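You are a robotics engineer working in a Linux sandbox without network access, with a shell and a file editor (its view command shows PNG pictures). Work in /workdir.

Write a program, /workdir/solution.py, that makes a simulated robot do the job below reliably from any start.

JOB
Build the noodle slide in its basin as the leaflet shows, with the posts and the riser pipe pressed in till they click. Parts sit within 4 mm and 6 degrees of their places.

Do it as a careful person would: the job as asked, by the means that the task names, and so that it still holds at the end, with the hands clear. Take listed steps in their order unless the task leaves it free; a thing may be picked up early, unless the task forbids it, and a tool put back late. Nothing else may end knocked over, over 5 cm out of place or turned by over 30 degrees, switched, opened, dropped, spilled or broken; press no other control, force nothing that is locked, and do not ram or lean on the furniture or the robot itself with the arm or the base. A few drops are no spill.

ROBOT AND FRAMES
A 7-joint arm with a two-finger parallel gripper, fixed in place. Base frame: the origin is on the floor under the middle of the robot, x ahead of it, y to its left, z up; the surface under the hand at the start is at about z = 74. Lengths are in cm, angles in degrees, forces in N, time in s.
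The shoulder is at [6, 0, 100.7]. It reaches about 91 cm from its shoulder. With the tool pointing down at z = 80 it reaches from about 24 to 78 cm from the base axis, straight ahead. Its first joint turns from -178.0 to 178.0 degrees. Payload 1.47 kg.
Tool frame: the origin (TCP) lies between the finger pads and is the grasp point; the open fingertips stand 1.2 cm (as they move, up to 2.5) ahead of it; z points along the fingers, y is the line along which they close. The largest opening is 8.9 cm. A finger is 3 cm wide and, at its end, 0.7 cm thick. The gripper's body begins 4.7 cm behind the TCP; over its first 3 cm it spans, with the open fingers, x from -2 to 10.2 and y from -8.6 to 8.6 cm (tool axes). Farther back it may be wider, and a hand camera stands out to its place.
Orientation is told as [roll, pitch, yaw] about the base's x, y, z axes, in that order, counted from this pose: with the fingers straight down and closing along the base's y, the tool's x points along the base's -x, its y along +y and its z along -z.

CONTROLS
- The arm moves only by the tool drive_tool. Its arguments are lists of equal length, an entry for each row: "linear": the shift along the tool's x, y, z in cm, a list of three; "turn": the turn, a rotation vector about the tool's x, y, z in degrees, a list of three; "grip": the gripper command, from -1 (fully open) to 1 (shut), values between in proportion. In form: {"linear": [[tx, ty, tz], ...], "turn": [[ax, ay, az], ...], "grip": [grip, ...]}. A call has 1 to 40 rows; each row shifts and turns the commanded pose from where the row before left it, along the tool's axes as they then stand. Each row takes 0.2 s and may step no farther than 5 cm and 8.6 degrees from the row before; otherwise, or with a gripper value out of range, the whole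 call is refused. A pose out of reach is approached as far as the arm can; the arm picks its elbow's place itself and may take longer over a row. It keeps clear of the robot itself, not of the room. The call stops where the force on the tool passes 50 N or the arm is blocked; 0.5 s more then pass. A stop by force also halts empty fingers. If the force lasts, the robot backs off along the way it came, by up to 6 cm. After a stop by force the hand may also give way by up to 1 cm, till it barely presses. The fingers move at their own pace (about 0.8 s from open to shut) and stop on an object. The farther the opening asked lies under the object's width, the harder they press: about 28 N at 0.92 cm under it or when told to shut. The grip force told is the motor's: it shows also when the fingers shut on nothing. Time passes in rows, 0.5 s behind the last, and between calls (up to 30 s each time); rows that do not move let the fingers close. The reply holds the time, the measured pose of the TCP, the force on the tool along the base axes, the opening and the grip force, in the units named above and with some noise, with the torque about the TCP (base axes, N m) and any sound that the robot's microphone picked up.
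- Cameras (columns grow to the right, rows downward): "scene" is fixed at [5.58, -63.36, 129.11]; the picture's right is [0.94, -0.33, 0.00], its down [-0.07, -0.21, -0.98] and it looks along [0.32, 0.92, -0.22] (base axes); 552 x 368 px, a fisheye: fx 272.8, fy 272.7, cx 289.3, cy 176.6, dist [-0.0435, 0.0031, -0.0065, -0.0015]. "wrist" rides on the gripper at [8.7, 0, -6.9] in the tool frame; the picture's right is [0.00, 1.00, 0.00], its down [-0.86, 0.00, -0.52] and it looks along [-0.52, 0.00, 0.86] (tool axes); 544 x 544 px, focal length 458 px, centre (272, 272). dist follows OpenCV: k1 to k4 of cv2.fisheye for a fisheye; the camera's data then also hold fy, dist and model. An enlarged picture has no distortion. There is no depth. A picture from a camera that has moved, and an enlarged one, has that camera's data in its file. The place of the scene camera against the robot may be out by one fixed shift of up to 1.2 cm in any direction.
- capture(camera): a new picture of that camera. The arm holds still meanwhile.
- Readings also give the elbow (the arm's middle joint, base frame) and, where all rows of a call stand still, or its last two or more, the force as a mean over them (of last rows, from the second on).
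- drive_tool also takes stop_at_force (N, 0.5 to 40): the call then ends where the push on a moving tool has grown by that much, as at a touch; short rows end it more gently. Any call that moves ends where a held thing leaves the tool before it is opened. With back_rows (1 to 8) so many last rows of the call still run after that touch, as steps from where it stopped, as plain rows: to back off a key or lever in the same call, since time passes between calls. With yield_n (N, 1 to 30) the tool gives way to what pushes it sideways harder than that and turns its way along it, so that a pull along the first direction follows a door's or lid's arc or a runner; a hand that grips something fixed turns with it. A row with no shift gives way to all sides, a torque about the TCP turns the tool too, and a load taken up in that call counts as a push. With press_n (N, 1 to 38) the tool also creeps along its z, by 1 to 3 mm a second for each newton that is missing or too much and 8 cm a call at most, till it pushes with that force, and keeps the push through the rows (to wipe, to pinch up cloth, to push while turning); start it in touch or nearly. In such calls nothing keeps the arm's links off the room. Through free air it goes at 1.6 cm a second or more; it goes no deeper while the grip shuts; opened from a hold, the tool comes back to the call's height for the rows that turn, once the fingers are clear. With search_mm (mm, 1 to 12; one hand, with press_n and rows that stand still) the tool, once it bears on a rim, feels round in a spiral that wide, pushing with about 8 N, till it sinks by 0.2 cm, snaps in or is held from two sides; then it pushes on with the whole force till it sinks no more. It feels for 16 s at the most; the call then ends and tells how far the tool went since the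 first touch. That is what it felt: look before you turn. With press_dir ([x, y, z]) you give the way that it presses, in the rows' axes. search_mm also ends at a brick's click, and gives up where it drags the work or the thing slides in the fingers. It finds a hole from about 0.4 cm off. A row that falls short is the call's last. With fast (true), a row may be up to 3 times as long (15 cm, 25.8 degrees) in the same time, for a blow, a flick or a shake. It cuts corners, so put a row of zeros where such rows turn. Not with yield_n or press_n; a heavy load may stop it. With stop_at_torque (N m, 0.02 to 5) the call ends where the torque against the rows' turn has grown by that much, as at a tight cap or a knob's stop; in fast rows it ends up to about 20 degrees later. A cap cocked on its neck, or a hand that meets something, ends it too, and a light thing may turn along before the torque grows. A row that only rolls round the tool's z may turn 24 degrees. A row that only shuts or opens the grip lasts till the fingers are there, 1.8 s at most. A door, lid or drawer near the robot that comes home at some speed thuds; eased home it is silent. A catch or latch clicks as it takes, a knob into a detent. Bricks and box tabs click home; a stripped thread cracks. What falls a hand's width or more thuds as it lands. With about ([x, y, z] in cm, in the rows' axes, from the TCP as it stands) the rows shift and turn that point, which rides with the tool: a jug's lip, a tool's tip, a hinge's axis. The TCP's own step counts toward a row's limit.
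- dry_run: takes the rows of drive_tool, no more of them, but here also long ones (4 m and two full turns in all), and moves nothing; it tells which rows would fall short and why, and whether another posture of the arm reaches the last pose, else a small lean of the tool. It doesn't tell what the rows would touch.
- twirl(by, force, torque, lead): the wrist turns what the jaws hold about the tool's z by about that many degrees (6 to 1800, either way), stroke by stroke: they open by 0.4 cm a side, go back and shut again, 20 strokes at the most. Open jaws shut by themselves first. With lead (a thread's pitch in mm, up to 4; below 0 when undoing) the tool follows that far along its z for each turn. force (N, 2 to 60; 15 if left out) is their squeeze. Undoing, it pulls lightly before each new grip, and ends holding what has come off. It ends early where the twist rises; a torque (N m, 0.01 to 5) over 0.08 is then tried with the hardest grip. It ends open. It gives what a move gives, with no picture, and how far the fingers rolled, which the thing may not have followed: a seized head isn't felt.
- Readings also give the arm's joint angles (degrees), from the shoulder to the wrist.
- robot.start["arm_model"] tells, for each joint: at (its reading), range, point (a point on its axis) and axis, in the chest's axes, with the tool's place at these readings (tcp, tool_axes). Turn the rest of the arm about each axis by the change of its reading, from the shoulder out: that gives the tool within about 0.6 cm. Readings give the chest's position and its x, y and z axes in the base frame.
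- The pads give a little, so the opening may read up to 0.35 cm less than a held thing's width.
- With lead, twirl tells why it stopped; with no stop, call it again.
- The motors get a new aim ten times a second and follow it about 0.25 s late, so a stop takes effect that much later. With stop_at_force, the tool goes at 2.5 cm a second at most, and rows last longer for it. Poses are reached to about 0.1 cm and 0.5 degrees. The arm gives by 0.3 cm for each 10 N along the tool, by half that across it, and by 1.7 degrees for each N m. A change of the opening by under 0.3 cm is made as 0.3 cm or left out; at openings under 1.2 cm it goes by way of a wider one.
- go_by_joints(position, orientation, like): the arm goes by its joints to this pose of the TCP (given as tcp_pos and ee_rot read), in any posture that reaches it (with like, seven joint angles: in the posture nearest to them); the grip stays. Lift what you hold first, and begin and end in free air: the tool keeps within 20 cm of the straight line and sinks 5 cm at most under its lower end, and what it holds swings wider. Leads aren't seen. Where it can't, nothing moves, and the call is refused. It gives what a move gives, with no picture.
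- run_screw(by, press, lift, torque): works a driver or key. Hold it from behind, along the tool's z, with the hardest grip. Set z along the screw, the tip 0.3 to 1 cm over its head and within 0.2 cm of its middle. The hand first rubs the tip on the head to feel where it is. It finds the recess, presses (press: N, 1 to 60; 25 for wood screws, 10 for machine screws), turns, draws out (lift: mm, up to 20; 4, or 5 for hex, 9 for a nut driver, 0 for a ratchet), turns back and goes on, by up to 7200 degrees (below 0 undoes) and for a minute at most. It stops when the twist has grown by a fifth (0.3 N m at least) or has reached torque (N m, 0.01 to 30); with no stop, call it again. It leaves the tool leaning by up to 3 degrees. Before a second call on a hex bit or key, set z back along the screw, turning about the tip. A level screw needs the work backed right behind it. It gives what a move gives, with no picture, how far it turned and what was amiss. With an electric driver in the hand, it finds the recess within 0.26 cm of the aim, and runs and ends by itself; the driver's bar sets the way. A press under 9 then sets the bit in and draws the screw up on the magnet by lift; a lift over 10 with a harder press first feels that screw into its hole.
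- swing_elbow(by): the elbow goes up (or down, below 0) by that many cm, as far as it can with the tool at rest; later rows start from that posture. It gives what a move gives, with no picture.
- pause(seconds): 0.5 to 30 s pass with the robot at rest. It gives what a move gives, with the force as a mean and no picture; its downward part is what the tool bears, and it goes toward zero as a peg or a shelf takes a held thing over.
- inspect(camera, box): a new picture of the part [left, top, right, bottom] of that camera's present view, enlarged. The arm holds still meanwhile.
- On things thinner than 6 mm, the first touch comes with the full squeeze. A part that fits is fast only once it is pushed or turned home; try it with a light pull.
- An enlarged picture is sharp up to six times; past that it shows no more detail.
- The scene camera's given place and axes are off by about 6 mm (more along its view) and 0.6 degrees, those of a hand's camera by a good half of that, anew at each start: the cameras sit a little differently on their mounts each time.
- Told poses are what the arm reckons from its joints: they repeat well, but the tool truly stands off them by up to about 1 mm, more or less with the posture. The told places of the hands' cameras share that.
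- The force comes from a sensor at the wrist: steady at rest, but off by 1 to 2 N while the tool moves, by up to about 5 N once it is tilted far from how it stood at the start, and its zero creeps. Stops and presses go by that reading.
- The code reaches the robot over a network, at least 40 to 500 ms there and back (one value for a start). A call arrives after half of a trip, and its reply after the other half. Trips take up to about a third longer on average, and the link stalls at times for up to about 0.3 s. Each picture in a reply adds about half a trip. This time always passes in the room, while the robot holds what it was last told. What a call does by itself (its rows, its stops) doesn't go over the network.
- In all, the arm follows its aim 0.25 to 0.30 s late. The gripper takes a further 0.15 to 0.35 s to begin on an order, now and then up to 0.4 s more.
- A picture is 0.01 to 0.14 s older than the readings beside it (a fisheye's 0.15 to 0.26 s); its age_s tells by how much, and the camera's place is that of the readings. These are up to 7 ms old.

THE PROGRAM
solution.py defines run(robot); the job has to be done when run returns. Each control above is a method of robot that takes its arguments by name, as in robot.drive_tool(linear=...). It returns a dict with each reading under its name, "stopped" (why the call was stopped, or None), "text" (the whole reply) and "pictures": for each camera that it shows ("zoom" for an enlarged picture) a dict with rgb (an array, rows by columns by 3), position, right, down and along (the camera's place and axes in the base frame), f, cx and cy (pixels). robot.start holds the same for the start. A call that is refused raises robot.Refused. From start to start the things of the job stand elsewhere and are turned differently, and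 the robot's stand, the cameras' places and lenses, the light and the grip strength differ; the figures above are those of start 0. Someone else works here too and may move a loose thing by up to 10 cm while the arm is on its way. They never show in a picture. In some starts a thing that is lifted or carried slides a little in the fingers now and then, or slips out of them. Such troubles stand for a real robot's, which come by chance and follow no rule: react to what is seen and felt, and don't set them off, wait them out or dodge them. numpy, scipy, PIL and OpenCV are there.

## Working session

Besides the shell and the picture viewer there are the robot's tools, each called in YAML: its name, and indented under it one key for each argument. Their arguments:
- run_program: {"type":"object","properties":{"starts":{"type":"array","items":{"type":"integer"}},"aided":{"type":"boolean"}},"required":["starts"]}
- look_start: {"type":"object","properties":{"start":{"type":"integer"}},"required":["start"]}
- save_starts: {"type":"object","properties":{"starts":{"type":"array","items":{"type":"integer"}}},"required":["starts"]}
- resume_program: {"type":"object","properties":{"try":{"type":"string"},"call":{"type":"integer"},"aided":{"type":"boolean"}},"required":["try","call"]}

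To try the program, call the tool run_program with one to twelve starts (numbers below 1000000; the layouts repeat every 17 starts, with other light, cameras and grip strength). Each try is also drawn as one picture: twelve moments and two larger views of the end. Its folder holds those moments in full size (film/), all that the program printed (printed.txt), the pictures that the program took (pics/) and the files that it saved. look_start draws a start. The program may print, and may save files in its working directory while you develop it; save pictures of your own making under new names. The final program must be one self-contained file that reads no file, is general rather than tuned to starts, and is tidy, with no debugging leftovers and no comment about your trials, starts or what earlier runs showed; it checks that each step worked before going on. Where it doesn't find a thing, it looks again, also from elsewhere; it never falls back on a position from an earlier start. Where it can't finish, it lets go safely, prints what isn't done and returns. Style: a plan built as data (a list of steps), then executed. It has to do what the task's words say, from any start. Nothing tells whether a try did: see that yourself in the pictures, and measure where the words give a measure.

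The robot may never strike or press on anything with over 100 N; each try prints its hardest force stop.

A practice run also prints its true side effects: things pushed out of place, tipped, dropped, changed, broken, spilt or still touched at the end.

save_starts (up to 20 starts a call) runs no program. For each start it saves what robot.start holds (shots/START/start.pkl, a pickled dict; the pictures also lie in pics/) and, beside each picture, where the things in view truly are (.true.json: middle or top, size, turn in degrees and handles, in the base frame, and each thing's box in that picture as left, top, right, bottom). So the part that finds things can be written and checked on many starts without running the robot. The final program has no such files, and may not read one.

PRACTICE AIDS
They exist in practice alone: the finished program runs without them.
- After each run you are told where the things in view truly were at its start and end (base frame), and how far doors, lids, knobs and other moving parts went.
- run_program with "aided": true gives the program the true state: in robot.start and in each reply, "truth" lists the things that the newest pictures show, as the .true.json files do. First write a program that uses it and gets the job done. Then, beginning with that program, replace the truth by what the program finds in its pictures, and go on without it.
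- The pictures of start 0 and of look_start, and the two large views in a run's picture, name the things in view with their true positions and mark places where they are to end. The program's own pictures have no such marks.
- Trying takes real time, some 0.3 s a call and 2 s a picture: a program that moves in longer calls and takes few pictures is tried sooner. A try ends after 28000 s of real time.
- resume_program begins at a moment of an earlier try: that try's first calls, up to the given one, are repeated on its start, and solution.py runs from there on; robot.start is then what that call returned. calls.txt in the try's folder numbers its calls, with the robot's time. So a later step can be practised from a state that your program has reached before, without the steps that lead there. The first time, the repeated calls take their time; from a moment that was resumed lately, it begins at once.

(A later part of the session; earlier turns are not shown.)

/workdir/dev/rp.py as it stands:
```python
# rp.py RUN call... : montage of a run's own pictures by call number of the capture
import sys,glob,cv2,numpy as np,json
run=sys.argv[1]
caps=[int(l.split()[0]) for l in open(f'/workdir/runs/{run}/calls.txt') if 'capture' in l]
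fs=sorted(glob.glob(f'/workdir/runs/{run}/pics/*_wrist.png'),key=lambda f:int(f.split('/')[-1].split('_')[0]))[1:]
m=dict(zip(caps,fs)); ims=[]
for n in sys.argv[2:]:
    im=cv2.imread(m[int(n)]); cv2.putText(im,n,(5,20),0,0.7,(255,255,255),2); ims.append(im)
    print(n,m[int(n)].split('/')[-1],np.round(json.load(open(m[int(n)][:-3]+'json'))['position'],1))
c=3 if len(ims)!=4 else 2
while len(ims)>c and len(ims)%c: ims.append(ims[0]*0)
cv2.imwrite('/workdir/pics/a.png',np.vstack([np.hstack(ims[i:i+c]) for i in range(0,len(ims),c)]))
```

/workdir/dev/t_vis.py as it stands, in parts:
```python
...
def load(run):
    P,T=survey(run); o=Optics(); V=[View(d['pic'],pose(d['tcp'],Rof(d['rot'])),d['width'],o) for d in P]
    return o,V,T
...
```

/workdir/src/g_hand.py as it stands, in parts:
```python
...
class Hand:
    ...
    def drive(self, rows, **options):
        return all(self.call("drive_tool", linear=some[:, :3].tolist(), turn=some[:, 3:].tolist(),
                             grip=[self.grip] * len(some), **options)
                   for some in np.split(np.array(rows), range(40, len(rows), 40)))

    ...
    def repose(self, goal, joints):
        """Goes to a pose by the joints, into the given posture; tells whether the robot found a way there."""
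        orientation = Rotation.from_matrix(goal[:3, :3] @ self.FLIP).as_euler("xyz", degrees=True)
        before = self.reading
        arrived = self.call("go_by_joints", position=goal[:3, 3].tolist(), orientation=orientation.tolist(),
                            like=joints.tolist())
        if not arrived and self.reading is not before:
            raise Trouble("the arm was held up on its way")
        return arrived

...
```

View /workdir/pics/a.png

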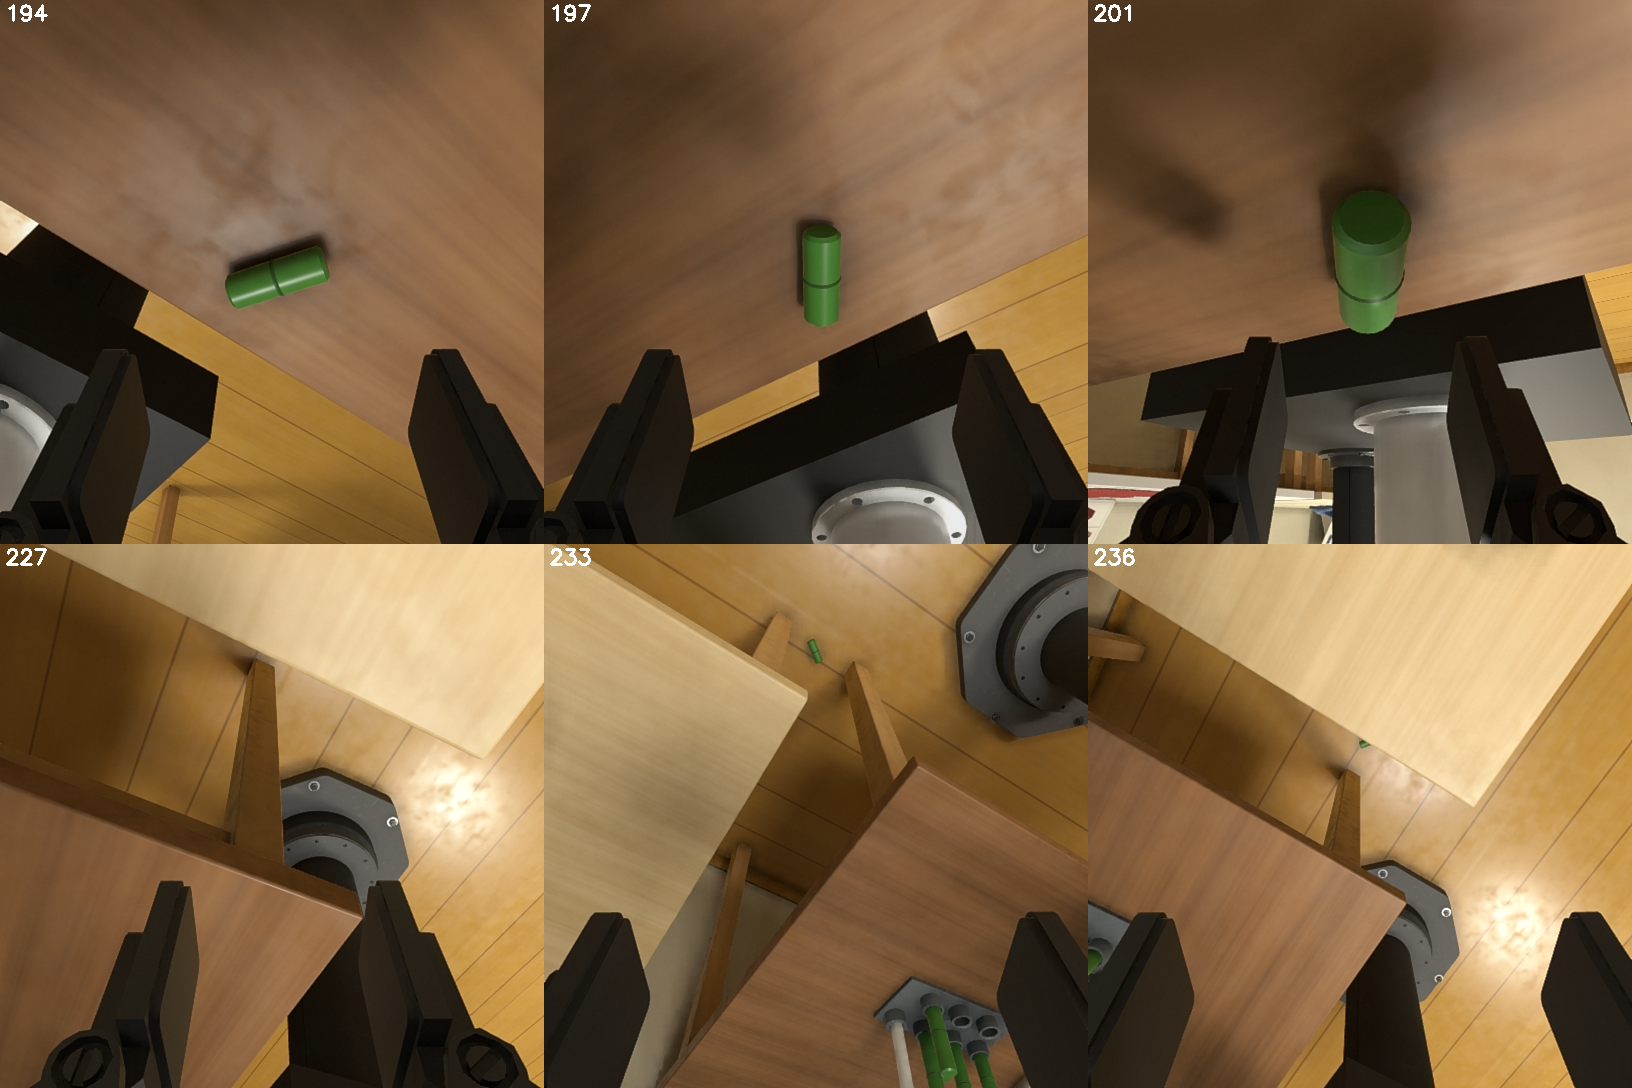

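View /workdir/runs/022_start20/film.png

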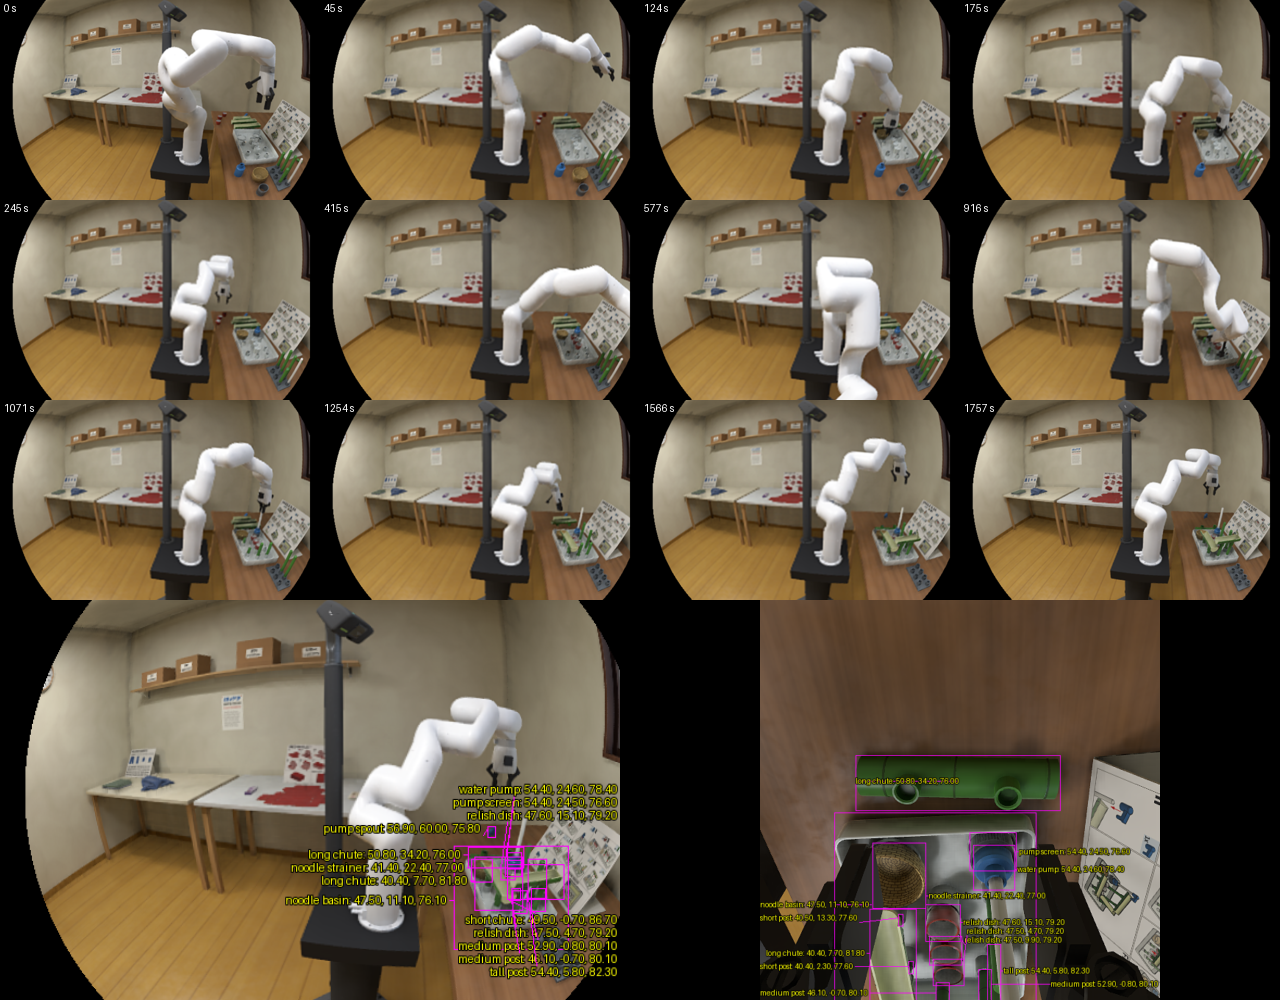

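```bash
cd /workdir/runs/022_start20 && awk '$2>1080' calls.txt | tr '\n' ';' | sed 's/ s / /g; s/drive_tool/D/g; s/go_by_joints/G/g; s/capture/CAP/g'
```

```text
533 1081.7 G;534 1082.7 D;535 1082.9 CAP;536 1086.4 D;537 1087.7 G;538 1088.9 D;539 1089.2 CAP;540 1093.0 D;541 1093.9 D;542 1096.0 D;543 1097.8 D;544 1099.0 D;545 1101.0 G;546 1103.5 G;547 1104.8 G;548 1105.0 CAP;549 1109.6 D;550 1109.8 CAP;551 1111.4 D;552 1112.4 D;553 1113.4 D;554 1119.8 D;555 1122.2 D;556 1124.6 D;557 1126.6 D;558 1126.8 CAP;559 1129.3 D;560 1132.3 G;561 1133.3 D;562 1133.5 CAP;563 1139.2 G;564 1140.4 D;565 1140.6 CAP;566 1144.4 D;567 1145.3 D;568 1146.3 D;569 1148.4 D;570 1150.2 D;571 1151.5 D;572 1152.6 G;573 1154.5 G;574 1155.6 G;575 1155.9 CAP;576 1159.8 D;577 1160.0 CAP;578 1161.6 D;579 1162.6 D;580 1163.5 D;581 1169.4 D;582 1171.8 D;583 1174.3 D;584 1176.3 D;585 1176.6 CAP;586 1181.6 G;587 1182.6 D;588 1182.9 CAP;589 1185.9 D;590 1188.6 G;591 1191.3 G;592 1193.4 D;593 1193.6 CAP;594 1197.1 D;595 1198.0 D;596 1199.0 D;597 1201.3 D;598 1203.1 D;599 1204.5 D;600 1205.8 G;601 1208.2 G;602 1209.5 G;603 1209.8 CAP;604 1212.0 D;605 1212.2 CAP;606 1213.6 D;607 1214.5 D;608 1215.5 D;609 1218.5 D;610 1221.5 D;611 1222.8 D;612 1224.8 D;613 1225.0 CAP;614 1227.8 G;615 1229.9 G;616 1232.0 G;617 1233.2 G;618 1234.2 D;619 1234.4 CAP;620 1249.3 D;621 1251.9 G;622 1254.4 G;623 1256.2 D;624 1256.5 CAP;625 1260.5 D;626 1261.4 D;627 1262.4 D;628 1264.2 D;629 1266.0 D;630 1267.4 D;631 1268.6 G;632 1270.5 G;633 1272.5 G;634 1273.7 G;635 1273.9 CAP;636 1275.5 D;637 1275.8 CAP;638 1277.2 D;639 1279.7 D;640 1286.0 D;641 1287.5 D;642 1289.5 D;643 1289.8 CAP;644 1291.8 G;645 1294.7 G;646 1297.7 G;647 1298.7 G;648 1299.6 D;649 1299.8 CAP;650 1303.2 D;651 1304.5 G;652 1306.4 D;653 1306.6 CAP;654 1309.5 D;655 1310.4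 D;656 1311.4 D;657 1313.2 D;658 1315.0 D;659 1316.5 D;660 1318.8 pause;661 1320.8 D;662 1322.9 D;663 1324.5 D;664 1326.6 G;665 1327.5 D;666 1327.7 CAP;667 1330.8 G;668 1331.7 D;669 1332.0 CAP;670 1335.0 G;671 1335.9 D;672 1336.2 CAP;673 1346.5 G;674 1348.8 G;675 1349.7 D;676 1349.9 CAP;677 1352.7 G;678 1353.9 D;679 1354.2 CAP;680 1372.6 D;681 1374.9 pause;682 1376.3 D;683 1378.9 G;684 1379.9 D;685 1380.1 CAP;686 1382.8 G;687 1383.8 D;688 1384.1 CAP;689 1400.6 D;690 1403.2 G;691 1405.8 G;692 1408.0 D;693 1408.3 CAP;694 1412.3 D;695 1413.3 D;696 1414.9 D;697 1416.7 D;698 1418.0 D;699 1419.8 G;700 1422.0 pause;701 1423.6 D;702 1425.0 D;703 1426.5 D;704 1428.4 G;705 1429.4 D;706 1429.6 CAP;707 1432.6 G;708 1433.6 D;709 1433.8 CAP;710 1436.8 G;711 1437.8 D;712 1438.0 CAP;713 1449.4 G;714 1450.3 D;715 1450.5 CAP;716 1452.9 G;717 1453.9 D;718 1454.1 CAP;719 1486.4 pause;720 1488.0 D;721 1489.3 D;722 1490.9 D;723 1493.2 G;724 1495.4 G;725 1496.4 D;726 1496.6 CAP;727 1499.4 G;728 1500.4 D;729 1500.6 CAP;730 1503.2 G;731 1504.1 D;732 1504.3 CAP;733 1515.3 G;734 1516.3 D;735 1516.6 CAP;736 1518.9 G;737 1519.9 D;738 1520.1 CAP;739 1552.5 pause;740 1554.1 D;741 1555.5 D;742 1557.3 D;743 1559.6 G;744 1561.8 G;745 1562.8 D;746 1563.0 CAP;747 1565.9 G;748 1566.9 D;749 1567.1 CAP;750 1569.7 G;751 1570.6 D;752 1570.8 CAP;753 1581.5 G;754 1582.5 D;755 1582.8 CAP;756 1585.1 G;757 1586.0 D;758 1586.3 CAP;759 1618.6 pause;760 1620.2 D;761 1621.5 D;762 1623.1 D;763 1625.4 G;764 1627.6 G;765 1628.5 D;766 1628.8 CAP;767 1631.7 G;768 1632.6 D;769 1632.8 CAP;770 1635.4 G;771 1636.4 D;772 1636.6 CAP;773 1646.9 G;774 1647.9 D;775 1648.1 CAP;776 1650.5 G;777 1651.4 D;778 1651.7 CAP;779 1684.1 pause;780 1685.9 D;781 1687.3 D;782 1688.8 D;783 1691.2 G;784 1693.5 G;785 1694.4 D;786 1694.7 CAP;787 1697.5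 G;788 1698.5 D;789 1698.7 CAP;790 1701.3 G;791 1702.2 D;792 1702.5 CAP;793 1713.1 G;794 1714.1 D;795 1714.3 CAP;796 1716.6 G;797 1717.7 D;798 1717.9 CAP;799 1750.3 pause;800 1751.6 D;801 1753.0 D;802 1755.2 pause;803 1756.6 D;
```

```bash
cd /workdir && cat dev/lib.py; cat dev/t_plan.py; grep -h -B3 "no clear way" runs/02*/log.txt runs/017*/log.txt | cut -c1-260
```

```text
import sys,pickle,glob,time
for f in 'a_base b_arm c_shapes d_vision e_world f_planner i_plan'.split(): exec(compile(open(f'/workdir/src/{f}.py').read(),f,'exec'))
def log(*a,**k): pass
NAMES={'noodle basin':'basin','noodle strainer':'strainer','pump screen':'screen','water pump':'pump','relish dish':'dish','pump spout':'spout','riser pipe':'riser'}
def loadp(run,n,W=None):
    d=pickle.load(open(f'/workdir/runs/{run}/p{int(n):04d}.pkl','rb')); s=d['state']
    if W is None:
        W=World(); W.optics=Optics(s['mount'],s['white']); W.table=s['table']; W.wrist=Thing('hand',d['hand'])
        W.things=[Thing(k,l) for k,l,_ in s['things']]
        for t,(_,_,on) in zip(W.things,s['things']): t.on=W.wrist if on=='hand' else None if on is None else W.things[on]
    return W,View(d['pic'],d['hand'],d['width'],W.optics),d['truth'] or []
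def pics(run): return sorted(int(f[-8:-4]) for f in glob.glob(f'/workdir/runs/{run}/p0*.pkl')+glob.glob(f'/workdir/runs/{run}/p1*.pkl'))
def true_of(t,T):
    c=[o for o in T if NAMES.get(o['name'],o['name'])==t.kind]
    return min(c,key=lambda o:norm(o['centre']-t.middle)) if c else None
def draw(V,things,out='/workdir/pics/a.png',cols=3,sz=544,col=False):
    ims=[]
    pal=np.array([(90,55,30),(0,200,0),(200,255,120),(60,100,255),(255,0,0),(255,200,0),(0,120,120),(255,255,255),(0,0,0)],'u1')
    for v in V:
        im=pal[v.colours] if col else v.rgb.copy()
        for t in things:
            if v.may_show(t):
                _,u,_,_,c=v.outline(t,v.triangles([o for o in things if o is not t]))
                for a,cc in zip(u.round().astype(int),c): im[a[1]:a[1]+2,a[0]:a[0]+2]=(255,0,255) if cc else (0,255,255)
        ims.append(cv2.resize(im,(sz,sz),interpolation=cv2.INTER_AREA))
    while len(ims)>cols and len(ims)%cols: ims.append(ims[0]*0)
    cv2.imwrite(out,np.vstack([np.hstack(ims[i:i+cols]) for i in range(0,len(ims),cols)])[...,::-1])
import sys,time,pickle
for f in 'a_base b_arm c_shapes d_vision e_world f_planner i_plan'.split(): exec(compile(open(f'/workdir/src/{f}.py').read(),f,'exec'))
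arm=Arm(pickle.load(open('/workdir/shots/0/start.pkl','rb')))
CAM=pose([8.68,0,-6.93],np.array([[0,1,0],[-0.8558,0,-0.5173],[-0.5173,0,0.8558]]).T)
def lean(T): return angle(-T[:3,2],Z)
def world(i):
    W=World(); th,W.table=pickle.load(open(f'/workdir/dev/world{i}.pkl','rb')); W.things=[Thing(k,p,sure=k!='short post') for k,p in th]; return W,Planner(arm,W,CAM),W.one('basin')
def chain(P,part,goal):
    out=[]
    for k in range(5):
        t0=time.time(); way=P.transfer(part,goal)
        if not np.isfinite(way.cost): out.append(f'FAIL {part.middle.round()}'); break
        st=P.stances(part.kind,way.place,[way.grip],P.terrain(part))[0]
        pts=np.r_[hand_points(way.grip.width),apply(inv(way.grip.tool),part.shape.cloud)]
        ter=P.terrain(part); r=P.route(P.overhead(way.stance.tool,pts,ter)[1],P.overhead(st.tool,pts,ter)[1],pts,ter)
        v=P.viewpoint(part.middle,24,way.stance.tool)
        out.append(f'{way.cost:.0f} w{way.grip.width:.1f} g{way.grip.cost:.0f} take {way.stance.cost:.0f}/{lean(way.stance.tool):.0f}{"s" if way.stance.slide else ""} put {st.cost:.0f}/{lean(st.tool):.0f}{"s" if st.slide else ""}'+(' NOROUTE' if r is None else '')+(' NOVIEW' if v is None else '')+(f' STAGE{angle(way.place[:3,2],Z):.0f}' if way.place is not goal else '')+f' {time.time()-t0:.1f}s')
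        part.local=way.place; part.sure=True
        if way.place is goal: break
    return ' > '.join(out)
if __name__=='__main__':
  for i in sys.argv[2:]:
    W,P,b=world(i); print(i)
    for s in PLAN:
        goal=b.pose@s.place; parts=[p for p in W.all(s.kind) if p.on is not b]
        if not parts: continue
        part=parts[0]; start=part.pose; mid=part.middle
        if sys.argv[1]=='tip':
            if len(parts)==1:
              for tilt,turn in list(zip(TILTS[s.kind],rest_turns(s.kind)))[1:]:
                spot=P.free_spots(part,P.terrain(part))[1]
                part.local=shift(*spot,TABLE)@about(Z,np.random.rand()*360)@part.shape.resting(turn); part.sure=s.kind not in ENDS_ALIKE
                print('  ',s.kind,tilt,chain(P,part,goal))
            if s.kind=='short post':
                part.local=goal; part.local=part.end_for_end; part.sure=True; print('   flip',chain(P,part,goal))
        else:
            o=chain(P,part,goal)
            if sys.argv[1]=='all' or any(c in o for c in('FAIL','NO','STAGE')) or float(o.split()[0])>9: print('  ',s.kind,o)
        part.local,part.on=s.place,b
#267 454s refused go_by_joints it found no way there; nothing moved (-18.5 -43.2 0.3 164.9 0.5 58.3 49.9) (29.4 -7.6 89.62) (-21.89 -48.85 0 167.67 0 61.19 81.67) (27.09 -8.46 89.54)
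#269 455s refused go_by_joints it found no way there; nothing moved (-20.4 -46.2 0.3 166.5 0.5 59.5 65.6) (28.27 -8.08 89.55) (-21.89 -48.85 0 167.67 0 61.19 81.67) (27.09 -8.46 89.54)
#271 456s refused go_by_joints it found no way there; nothing moved (-21.1 -47.7 0.1 167.2 0.3 60.3 73.7) (27.68 -8.26 89.55) (-21.89 -48.85 0 167.67 0 61.19 81.67) (27.09 -8.46 89.54)
#271 456s TROUBLE there is no clear way F: [0.4, 0.1, -0.1] | w: 6.83
--
#83 157s lowered (0.01 -0.01 0.05) F: [-0.4, 0.2, 0.7] | w: 0.75 | stopped in row 16: touch
#86 160s check screen (-0.04 -0.03 0.04 -0.12 0.06 0.78) [s0.9 c0.99 e0.52 k0.20] [s0.9 c0.99 e0.71 k0.19] TRUE-EST (-0.01 -0.08 0.1) tilt 0
#89 165s refused go_by_joints it found no way there; nothing moved
#89 165s TROUBLE there is no clear way F: [-0.4, 0.2, 0.1] | w: 3.27
--
#223 408s update short post (0.02 -0.08 0) [s1.0 c0.95 e0.84 k1.00] TRUE-EST (-0.14 0.07 0) tilt 90
#227 414s gripped short post 2.00 F: [-0.3, -0.1, -0.8] | mean force: [-0.34, -0.5, -0.73] | w: 2.0
#231 418s refused go_by_joints it found no way there; nothing moved
#231 418s TROUBLE there is no clear way F: [-0.4, -0.7, -1.0] | w: 2.0
--
#270 560s update short post (0.03 -0.09 0) [s1.0 c0.94 e0.86 k1.00] TRUE-EST (-0.03 -0.03 0) tilt 90
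#274 568s gripped short post 2.00 F: [0.8, 0.3, 0.2] | mean force: [0.79, 0.34, -0.05] | w: 2.0
#278 573s refused go_by_joints it found no way there; nothing moved
#278 573s TROUBLE there is no clear way F: [0.7, 0.3, -0.2] | w: 2.0
--
#311 653s update short post (0.02 -0.07 0) [s1.0 c0.96 e0.86 k1.00] TRUE-EST (-0.02 -0.03 0) tilt 90
#314 659s gripped short post 2.00 F: [0.7, 0.4, -0.1] | mean force: [0.76, 0.39, -0.16] | w: 1.96
#318 664s refused go_by_joints it found no way there; nothing moved
#318 664s TROUBLE there is no clear way F: [0.7, 0.6, -0.8] | w: 1.96
--
#351 747s update short post (0.04 -0.07 0) [s1.0 c0.98 e0.83 k1.00] TRUE-EST (-0.06 -0.03 -0.01) tilt 90
#355 754s gripped short post 2.00 F: [0.8, 0.6, 0.0] | mean force: [0.59, 0.7, -0.18] | w: 1.96
#359 759s refused go_by_joints it found no way there; nothing moved
#359 759s TROUBLE there is no clear way F: [0.5, 0.8, -0.3] | w: 1.96
--
#392 832s update short post (0.06 -0.03 0) [s1.0 c0.97 e0.83 k1.00] TRUE-EST (-0.02 -0.06 0) tilt 90
#394 837s gripped short post 2.00 F: [0.2, 0.8, -0.3] | mean force: [0.18, 0.87, -0.34] | w: 2.0
#398 842s refused go_by_joints it found no way there; nothing moved
#398 842s TROUBLE there is no clear way F: [0.3, 0.9, -0.6] | w: 2.0
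--
#431 913s update short post (0.02 -0.06 0) [s1.0 c0.98 e0.86 k0.99] TRUE-EST (0.03 -0.07 -0.01) tilt 90
#435 921s gripped short post 2.00 F: [0.2, 1.1, -0.3] | mean force: [0.18, 0.97, -0.21] | w: 2.0
#439 926s refused go_by_joints it found no way there; nothing moved
#439 926s TROUBLE there is no clear way F: [0.1, 0.9, -0.3] | w: 2.0
--
#473 1007s update short post (0.02 -0.09 0) [s1.0 c0.97 e0.86 k1.00] TRUE-EST (-0.06 -0.02 0) tilt 90
#477 1015s gripped short post 2.00 F: [0.3, 1.1, 0.0] | mean force: [0.24, 1.15, 0.03] | w: 2.0
#481 1020s refused go_by_joints it found no way there; nothing moved
#481 1020s TROUBLE there is no clear way F: [0.2, 1.0, -0.3] | w: 2.0
--
#549 1158s update short post (0.07 0.05 0) [s1.0 c0.98 e0.74 k1.00] TRUE-EST (0.07 -0.09 -0.01) tilt 90
#553 1166s gripped short post 2.00 F: [0.2, 0.6, 0.0] | mean force: [0.25, 0.55, 0.11] | w: 2.0
#558 1173s refused go_by_joints it found no way there; nothing moved
#558 1173s TROUBLE there is no clear way F: [0.4, 0.7, -0.2] | w: 2.0
```

```bash
cd /workdir && grep -H "refused.*(" runs/02*/log.txt | sed 's/refused go_by_joints it found no way there; nothing moved//; s/runs.//; s/.log.txt//' | cut -c1-200; grep -h posture runs/02*/log.txt | head -20
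```

```text
020_start12:#236 514s  (-9.6 5.4 -2.8 145.1 84.1 -57.2 -11.2) (37.07 -32.18 98.69) (16.53 2.21 -1.1 125.95 30.81 9.85 -24.09) (64.22 14.36 101.09)
020_start15:#242 520s  (-10.5 4.5 -2.3 147.1 82.4 -57.1 -9.2) (36.5 -32.2 98.59) (16.29 1.32 -0.85 127.52 30.04 9.68 -23.03) (63.5 14.17 100.61)
020_start16:#239 505s  (-10.8 5 -3.1 136.9 87.6 -35.8 -38.7) (45.05 -30.84 95.6) (0.44 -28.47 0 164.09 96.69 29.16 48.81) (44.22 5.64 92.29)
020_start16:#240 505s  (-10.8 5 -3.1 136.9 87.6 -35.8 -38.7) (45.05 -30.84 95.6) (-5.18 -11.74 -1.55 150.49 92.14 -3.32 5.05) (47.94 -13.95 91.33)
020_start16:#243 510s  (-4 -11.6 -2.7 150.5 92 -3.6 5.2) (47.92 -13.99 91.26) (0.44 -28.47 0 164.09 96.69 29.16 48.81) (44.22 5.64 92.29)
020_start16:#570 1258s  (43.6 47.6 2.7 47.2 -2.7 54.7 -101.4) (62.05 55.7 104.07) (23.73 27.97 0.93 73.37 6.2 55.65 -18.22) (69.1 30.68 105.33)
020_start6:#264 610s  (-19.5 6.1 -3.8 142.9 73.8 -54.4 -12.4) (35.91 -38.46 100.59) (12.28 -5.84 -1.4 135.87 24.87 8.2 -25.06) (60.62 8.83 100.66)
020_start6:#301 686s  (-38.2 -1.5 7.4 139.5 -56.6 -12.9 5.5) (57.42 -18.12 97.92) (-8.89 -7.88 -0.47 130.55 -27.81 35.12 2.71) (55.76 -11.94 99.28)
021_start10:#357 650s  (-32.6 -15.1 -1.7 158.6 -53.3 -33.4 19) (50.85 -11.17 101.45) (-20.54 1.45 -0.35 120.01 -9.7 29.31 31.07) (59.82 -21.53 100.84)
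021_start10:#621 1133s  (43.8 61.7 -1.3 42.2 23.8 49.7 97.7) (61.72 59.68 91.65) (36.69 45.31 -0.65 62.53 0.36 68.01 8.45) (61.5 40.72 90.4)
021_start13:#265 452s  (-14.8 -37.2 0.3 161.6 0.6 55.8 18.3) (31.79 -6.56 89.54) (-21.89 -48.85 0 167.67 0 61.19 81.67) (27.09 -8.46 89.54)
021_start13:#267 454s  (-18.5 -43.2 0.3 164.9 0.5 58.3 49.9) (29.4 -7.6 89.62) (-21.89 -48.85 0 167.67 0 61.19 81.67) (27.09 -8.46 89.54)
021_start13:#269 455s  (-20.4 -46.2 0.3 166.5 0.5 59.5 65.6) (28.27 -8.08 89.55) (-21.89 -48.85 0 167.67 0 61.19 81.67) (27.09 -8.46 89.54)
021_start13:#271 456s  (-21.1 -47.7 0.1 167.2 0.3 60.3 73.7) (27.68 -8.26 89.55) (-21.89 -48.85 0 167.67 0 61.19 81.67) (27.09 -8.46 89.54)
021_start13:#445 803s  (-22.2 3.7 -4.3 150.2 67.6 -55.9 -6.4) (32.48 -38.69 99.71) (-5.23 -5.16 -1.7 136.55 33.66 12.66 -3.03) (59.31 -7.57 97.76)
021_start8:#231 434s  (-70.2 1.3 -2.8 156 -70.8 -59.3 3.5) (39.29 -27.72 98.8) (-12.43 -9.27 -0.85 143.71 -46.62 6.03 -16.34) (56.33 -8.16 96.73)
021_start9:#252 465s  (-21.7 7 -1.1 140.9 74.9 -55.6 -13.6) (36.47 -38.62 101.24) (9.75 -4.51 -0.05 134.25 23.24 5.68 -29.11) (62.24 7.57 101.83)
```

```bash
cd /workdir && python dev/rp.py 022_start20 653 669 679 688 693 709
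```

```text
653 712_wrist.png [62.8 43.6 89.7]
669 729_wrist.png [ 50.6  44.4 124. ]
679 739_wrist.png [ 52.8  51.8 109.8]
688 748_wrist.png [ 52.9  51.9 109.6]
693 754_wrist.png [56.8 33.6 86.9]
709 770_wrist.png [ 53.7  43.7 124. ]
```

View /workdir/pics/a.png

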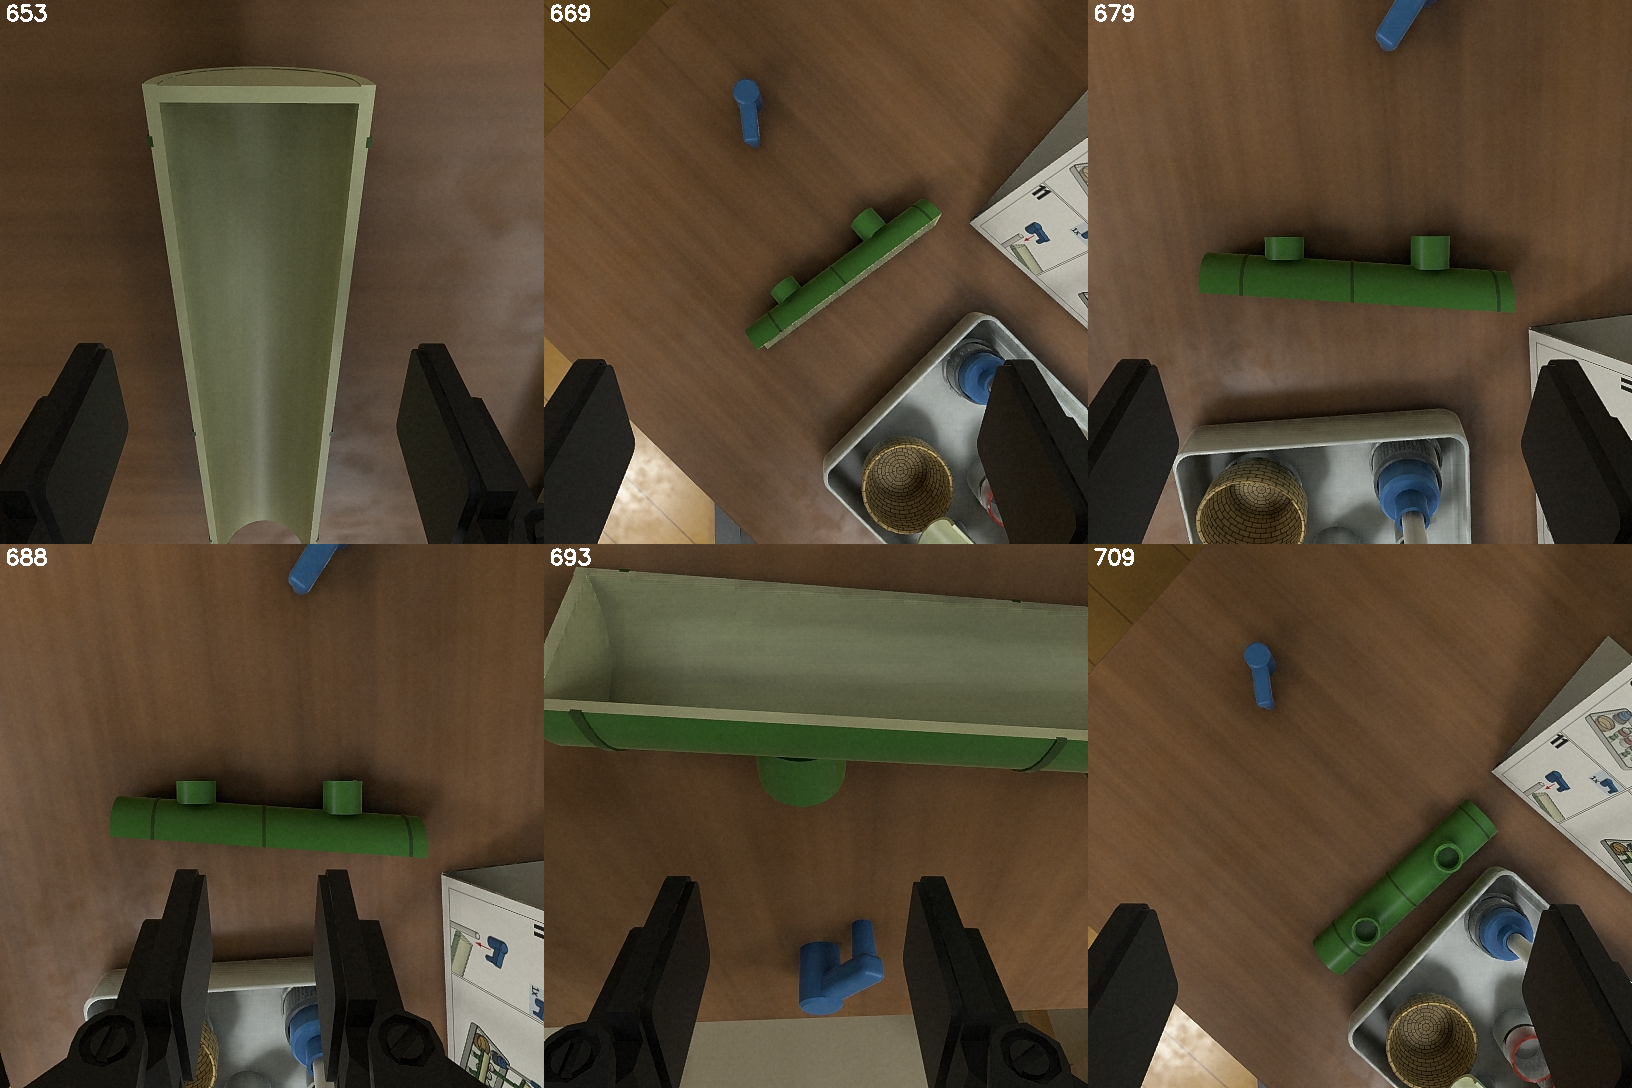

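```bash
cd /workdir && for f in runs/0{14,15,16,17,18,19,20,21}*/log.txt; do grep -E "gripped|TROUBLE (it slipped|the .* not seen in|the .* not where|things are)" $f | grep -B1 TROUBLE | grep -v '^--' | sed "s|^|$(echo $f | cut -d/ -f2) |" | cut -c1-110; done 2>/dev/null | sed 's/F: .*//' | head -90
```

```text
014_start1 #59 149s gripped screen 0.85 
014_start1 #75 183s TROUBLE the pump is not where it was 
014_start3 #102 227s gripped dish 4.50 
014_start3 #119 261s TROUBLE the dish is not where it was 
017_start1 #127 247s gripped dish 4.50 
017_start1 #146 280s TROUBLE the dish is not where it was 
017_start4 #502 939s gripped long chute 4.80 
017_start4 #503 941s TROUBLE it slipped out of the fingers 
017_start6 #47 104s TROUBLE the strainer is not where it was 
017_start6 #167 343s gripped dish 4.50 
017_start6 #168 345s TROUBLE it slipped out of the fingers 
017_start6 #649 1373s gripped medium post 2.00 
017_start6 #674 1420s TROUBLE the riser is not where it was 
017_start6 #694 1458s TROUBLE the riser is not where it was 
017_start6 #714 1495s TROUBLE the riser is not where it was 
017_start6 #734 1533s TROUBLE the riser is not where it was 
017_start6 #754 1569s TROUBLE the riser is not where it was 
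017_start6 #774 1606s TROUBLE the riser is not where it was 
017_start6 #794 1643s TROUBLE the riser is not where it was 
020_start11 #209 402s gripped short post 2.00 
020_start11 #211 405s TROUBLE it slipped out of the fingers 
020_start14 #46 143s TROUBLE the strainer is not where it was 
020_start16 #106 229s gripped pump 2.50 
020_start16 #109 234s TROUBLE it slipped out of the fingers 
020_start6 #171 375s gripped dish 4.50 
020_start6 #177 390s TROUBLE things are not where they were 
021_start10 #581 1066s gripped long chute 4.80 
021_start10 #603 1100s TROUBLE the short chute is not where it was 
021_start13 #52 102s gripped strainer 0.60 
021_start13 #77 142s TROUBLE the screen is not where it was 
021_start13 #129 229s gripped pump 2.50 
021_start13 #131 232s TROUBLE it slipped out of the fingers 
021_start13 #159 276s TROUBLE it slipped out of the fingers 
021_start13 #633 1136s gripped short chute 4.80 
021_start13 #634 1138s TROUBLE it slipped out of the fingers 
021_start7 #530 991s gripped short chute 4.68 
021_start7 #553 1033s TROUBLE the long chute is not where it was 
021_start7 #578 1082s gripped long chute 4.80 
021_start7 #579 1084s TROUBLE it slipped out of the fingers 
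021_start7 #666 1242s gripped spout 2.60 
021_start7 #669 1247s TROUBLE it slipped out of the fingers 
021_start8 #52 109s gripped strainer 0.60 
021_start8 #75 148s TROUBLE the screen is not where it was 
021_start9 #77 143s gripped screen 0.85 
021_start9 #98 180s TROUBLE the pump is not where it was 
```

```bash
cd /workdir && for f in runs/0{17,20,21}*/log.txt; do echo $(echo $f | cut -d/ -f2) $(grep " missing" $f | head -1 | cut -c1-150); done; python - <<'EOF'
import glob,json,numpy as np
for s in range(17):
    try:
        fs=glob.glob(f'/workdir/shots/{s}/**/*.true.json',recursive=True)
        P=[];
        for f in fs:
            d=json.load(open(f)); d=d if isinstance(d,list) else d.get('things',d)
            P+=[o['centre'][:2] for o in d if 'centre' in o and o['name']!='leaflet']
        P=np.array(P); print(s,P.min(0),P.max(0))
    except Exception as e: print(s,e)
EOF
```

```text
017_start1 #39 63s missing [] (0.15 -0.14 0.51 -0.35 0.32 -0.22) (19.45 -59.7 101 70.15)
017_start2 #41 57s missing [] (0 -0.13 0.25 0.26 0.29 -0.15) (24.7 -49.55 101 79.95)
017_start3 #39 56s missing [] (0.59 0.11 0.69 -0.21 0.18 -0.01) (24.35 -54.8 101 75.05)
017_start4 #40 59s missing [] (-0.34 0.05 -0.76 0.13 -0.23 0.09) (24.35 -40.1 101 87.3)
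017_start5 #39 67s missing [] (0.3 0.07 0.06 -0.08 0.35 -0.04) (24.35 -59.7 101 69.8)
017_start6 #40 67s missing [] (-0.23 0.28 0.13 0.46 0.08 0.08) (24.35 -49.55 101 79.95)
020_start10
020_start11 #40 59s missing [] (-0.12 0.16 -0.07 0.06 0.32 0.21) (24.35 -44.65 101 84.85)
020_start12 #40 63s missing [] (0.02 -0.2 -0.02 -0.09 -0.04 0.01) (24.35 -44.65 101 84.85)
020_start13
020_start14 #39 98s missing [] (0.02 -0.73 0.65 -0.35 0.32 -0.35) (19.45 -59.35 101 70.15)
020_start15 #40 67s missing [] (-0.07 0.05 -0.28 0.3 0.28 -0.32) (24.35 -44.65 101 84.85)
020_start16 #39 64s missing [] (-0.26 0.08 -0.02 0.07 0.13 -0.47) (24.35 -59.52 101 70.15)
020_start5
020_start6 #40 66s missing [] (-0.25 0.27 0.13 0.44 0.07 0.18) (24.35 -49.55 101 79.95)
020_start7
020_start8
020_start9
021_start10 #39 55s missing [] (0.11 -0.08 0.25 0.16 0.12 0.05) (24.7 -54.8 101 75.05)
021_start13 #41 56s missing [] (0.32 -0.15 0.09 -0.1 0.32 -0.24) (19.45 -49.55 101 79.95)
021_start5 #39 72s missing [] (0.33 0.09 0.08 -0.05 0.3 -0.12) (24.35 -59.7 101 69.8)
021_start7 #40 59s missing [] (-0.39 0.29 0.29 0.3 0.04 -0.19) (19.45 -44.65 101 84.85)
021_start8 #41 61s missing [] (-0.2 -0.24 0.44 -0.38 -0.01 -0.13) (24.35 -49.55 101 79.95)
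021_start9 #40 57s missing [] (0.06 -0.16 0.14 -0.06 -0.19 0.12) (24.35 -49.55 101 79.95)
0 [ 33.3 -40.8] [69.4 54.3]
1 [ 23.  -38.4] [65.2 55.4]
2 [ 29.5 -35.3] [70.9 68.5]
3 [ 27.2 -37.2] [78.4 62. ]
4 [ 28.  -20.9] [63.4 70.2]
5 [ 27.9 -46.8] [72.3 56.6]
6 [ 30.8 -33.3] [64.1 67.5]
7 [ 21.5 -28.1] [70.1 67.3]
8 [ 34.  -34.3] [66.  65.7]
9 [ 28.6 -30.3] [73.  65.3]
10 [ 31.3 -30.2] [63.9 62.4]
11 [ 28.6 -30.7] [61.7 72.1]
12 [ 27.9 -31.9] [64.6 64.7]
13 [ 25.  -35.5] [59.8 66. ]
14 [ 25.5 -36.5] [70.3 55.7]
15 [ 31.1 -28.5] [64.4 72.3]
16 [ 30.8 -46.1] [63.  58.2]
```

```bash
cd /workdir && grep -h " laid " runs/0{17,20,21}*/log.txt | cut -c1-130 | awk '{ $1="";$2=""; print}' | sort | awk '{print}' | grep -vc touch; grep -h " laid " runs/0{17,20,21}*/log.txt | wc -l;  grep -h " laid " runs/0{17,20,21}*/log.txt | cut -c1-130 | head -40; grep -h " STEP " runs/0{20,21}*/log.txt | awk '{$1="";$2="";print}' | grep -E "stage" | sort | uniq -c | head -50
```

```text
0
46
#233 454s laid (0.05 0.03 -0.02) F: [0.1, -1.4, 0.4] | w: 1.99 | stopped in row 10: touch
#296 596s laid (-0.02 0.05 -0.01) F: [-0.1, -2.0, -0.8] | w: 1.99 | stopped in row 9: touch
#355 741s laid (-0.1 -0.01 -0.01) F: [0.2, -1.6, 0.2] | w: 1.99 | stopped in row 10: touch
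#413 877s laid (0 -0.01 -0.03) F: [0.2, -1.7, -1.0] | w: 1.99 | stopped in row 9: touch
#228 407s laid (-0.03 -0.04 -0.12) F: [0.2, 0.5, 0.5] | w: 2.0 | stopped in row 10: touch
#327 601s laid (-0.03 -0.04 0.02) F: [0.7, -0.2, 1.3] | w: 2.0 | stopped in row 9: touch
#210 386s laid (0.01 -0.02 -0.08) F: [-0.4, 0.4, 0.3] | w: 2.0 | stopped in row 9: touch
#316 591s laid (-0.03 0.02 -0.01) F: [-0.2, 0.1, 0.1] | w: 2.0 | stopped in row 9: touch
#378 707s laid (0.01 -0.04 -0.12) F: [-0.1, 0.4, 0.1] | w: 2.0 | stopped in row 9: touch
#445 840s laid (-0.02 -0.05 -0.06) F: [-0.5, 1.3, 0.3] | w: 1.95 | stopped in row 10: touch
#218 397s laid (-0.02 -0.01 -0.05) F: [0.2, 0.3, 0.8] | w: 2.01 | stopped in row 9: touch
#258 566s laid (0.02 0.01 -0.09) F: [0.6, 0.6, 0.6] | w: 1.99 | stopped in row 10: touch
#255 532s laid (-0.04 0.01 -0.06) F: [0.6, 0.1, 0.4] | w: 1.96 | stopped in row 10: touch
#252 527s laid (0.1 -0.04 -0.07) F: [0.0, 0.3, 0.6] | w: 1.96 | stopped in row 10: touch
#307 664s laid (-0.02 -0.05 -0.04) F: [0.9, -0.3, 0.9] | w: 2.0 | stopped in row 10: touch
#630 1382s laid (0.03 -0.03 0.02) F: [0.7, 0.3, -0.4] | w: 6.28 | stopped in row 10: touch
#213 472s laid (-0.01 0 -0.05) F: [-0.1, 0.2, 0.4] | w: 1.95 | stopped in row 9: touch
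#316 700s laid (0.1 -0.05 -0.01) F: [0.2, -0.1, 0.7] | w: 2.01 | stopped in row 9: touch
#230 587s laid (0.05 -0.05 -0.02) F: [-0.2, 0.6, 0.7] | w: 2.0 | stopped in row 9: touch
#295 760s laid (-0.01 0.04 0) F: [-1.3, -0.1, 1.2] | w: 2.0 | stopped in row 10: touch
#357 916s laid (-0.01 0 -0.07) F: [-0.5, 0.5, 1.3] | w: 2.0 | stopped in row 11: touch
#422 1091s laid (-0.05 -0.01 -0.32) F: [-0.1, 0.7, 0.9] | w: 2.0 | stopped in row 11: touch
#219 478s laid (-0.03 -0.05 -0.11) F: [-0.3, -0.2, -0.3] | w: 2.0 | stopped in row 9: touch
#283 625s laid (0.01 0 -0.03) F: [-2.3, 0.7, 0.8] | w: 1.96 | stopped in row 10: touch
#343 767s laid (0.05 -0.02 -0.08) F: [-0.1, -0.4, -0.4] | w: 1.96 | stopped in row 11: touch
#406 921s laid (-0.09 -0.03 -0.02) F: [1.0, 0.0, -0.7] | w: 1.96 | stopped in row 9: touch
#288 624s laid (0.02 0.03 -0.04) F: [0.2, -0.6, 0.5] | w: 1.96 | stopped in row 9: touch
#350 785s laid (0.03 -0.01 -0.14) F: [0.4, -0.4, 0.3] | w: 2.0 | stopped in row 9: touch
#241 561s laid (0.05 0.01 -0.03) F: [0.5, 0.2, 0.4] | w: 2.0 | stopped in row 9: touch
#234 426s laid (0.05 -0.04 -0.07) F: [-0.1, -0.3, 0.6] | w: 2.0 | stopped in row 11: touch
#299 557s laid (0.02 0 0) F: [0.4, -0.5, 0.0] | w: 2.0 | stopped in row 9: touch
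#403 762s laid (-0.05 -0.08 0) F: [0.1, -0.7, 0.4] | w: 2.0 | stopped in row 9: touch
#300 519s laid (0.01 -0.03 0) F: [0.3, 0.8, 0.6] | w: 1.99 | stopped in row 9: touch
#362 650s laid (-0.01 0.03 -0.04) F: [0.9, -0.2, 0.0] | w: 1.95 | stopped in row 9: touch
#422 770s laid (-0.04 0.03 -0.11) F: [0.4, -0.1, 0.4] | w: 1.95 | stopped in row 10: touch
#252 557s laid (0.02 0.01 -0.08) F: [0.2, 0.5, 0.7] | w: 1.96 | stopped in row 10: touch
#317 720s laid (-0.03 -0.01 -0.11) F: [0.7, 0.0, 0.7] | w: 1.99 | stopped in row 9: touch
#380 870s laid (-0.02 -0.02 -0.11) F: [1.0, 0.1, 0.8] | w: 1.96 | stopped in row 10: touch
#256 469s laid (0.05 0.05 -0.29) F: [0.7, 1.4, 1.3] | w: 1.99 | stopped in row 11: touch
#317 585s laid (0 -0.03 -0.08) F: [0.2, 0.1, 0.2] | w: 1.95 | stopped in row 10: touch
      1   STEP short post 14.46 2.00 30 stage 0
      1   STEP short post 14.58 2.00 31 stage 0
      1   STEP short post 14.99 2.00 0 stage 90
      2   STEP short post 15.64 2.00 0 stage 90
      1   STEP short post 15.68 2.00 0 stage 90
      1   STEP short post 15.73 2.00 1 stage 90
      1   STEP short post 15.98 2.00 15 stage 90
      1   STEP short post 16.78 2.00 0 stage 90
      1   STEP short post 16.79 2.00 26 stage 90
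      1   STEP short post 17.03 2.00 0 stage 90
      1   STEP short post 17.19 2.00 12 stage 90
      1   STEP short post 17.37 2.00 0 stage 90
      1   STEP short post 20.32 2.00 19 stage 90
      1   STEP short post 20.82 2.00 45 stage 90
      1   STEP short post 21.93 2.00 30 stage 90
      1   STEP short post 22.10 2.00 30 stage 90
      1   STEP short post 22.14 2.00 30 stage 90
      1   STEP short post 22.38 2.00 30 stage 90
      1   STEP short post 22.45 2.00 45 stage 90
      1   STEP short post 22.57 2.00 45 stage 90
      1   STEP short post 22.91 2.00 30 stage 90
      1   STEP short post 22.94 2.00 30 stage 90
      1   STEP short post 23.05 2.00 45 stage 90
      2   STEP short post 23.63 2.00 30 stage 90
      1   STEP short post 23.77 2.00 31 stage 90
      1   STEP short post 25.30 2.00 45 stage 90
      1   STEP short post 25.34 2.00 44 stage 90
      1   STEP short post 25.37 2.00 30 stage 90
      1   STEP spout 14.86 6.25 30 stage 0
      1   STEP spout 15.51 6.25 45 stage 0
      1   STEP spout 17.17 6.25 10 stage 0
```

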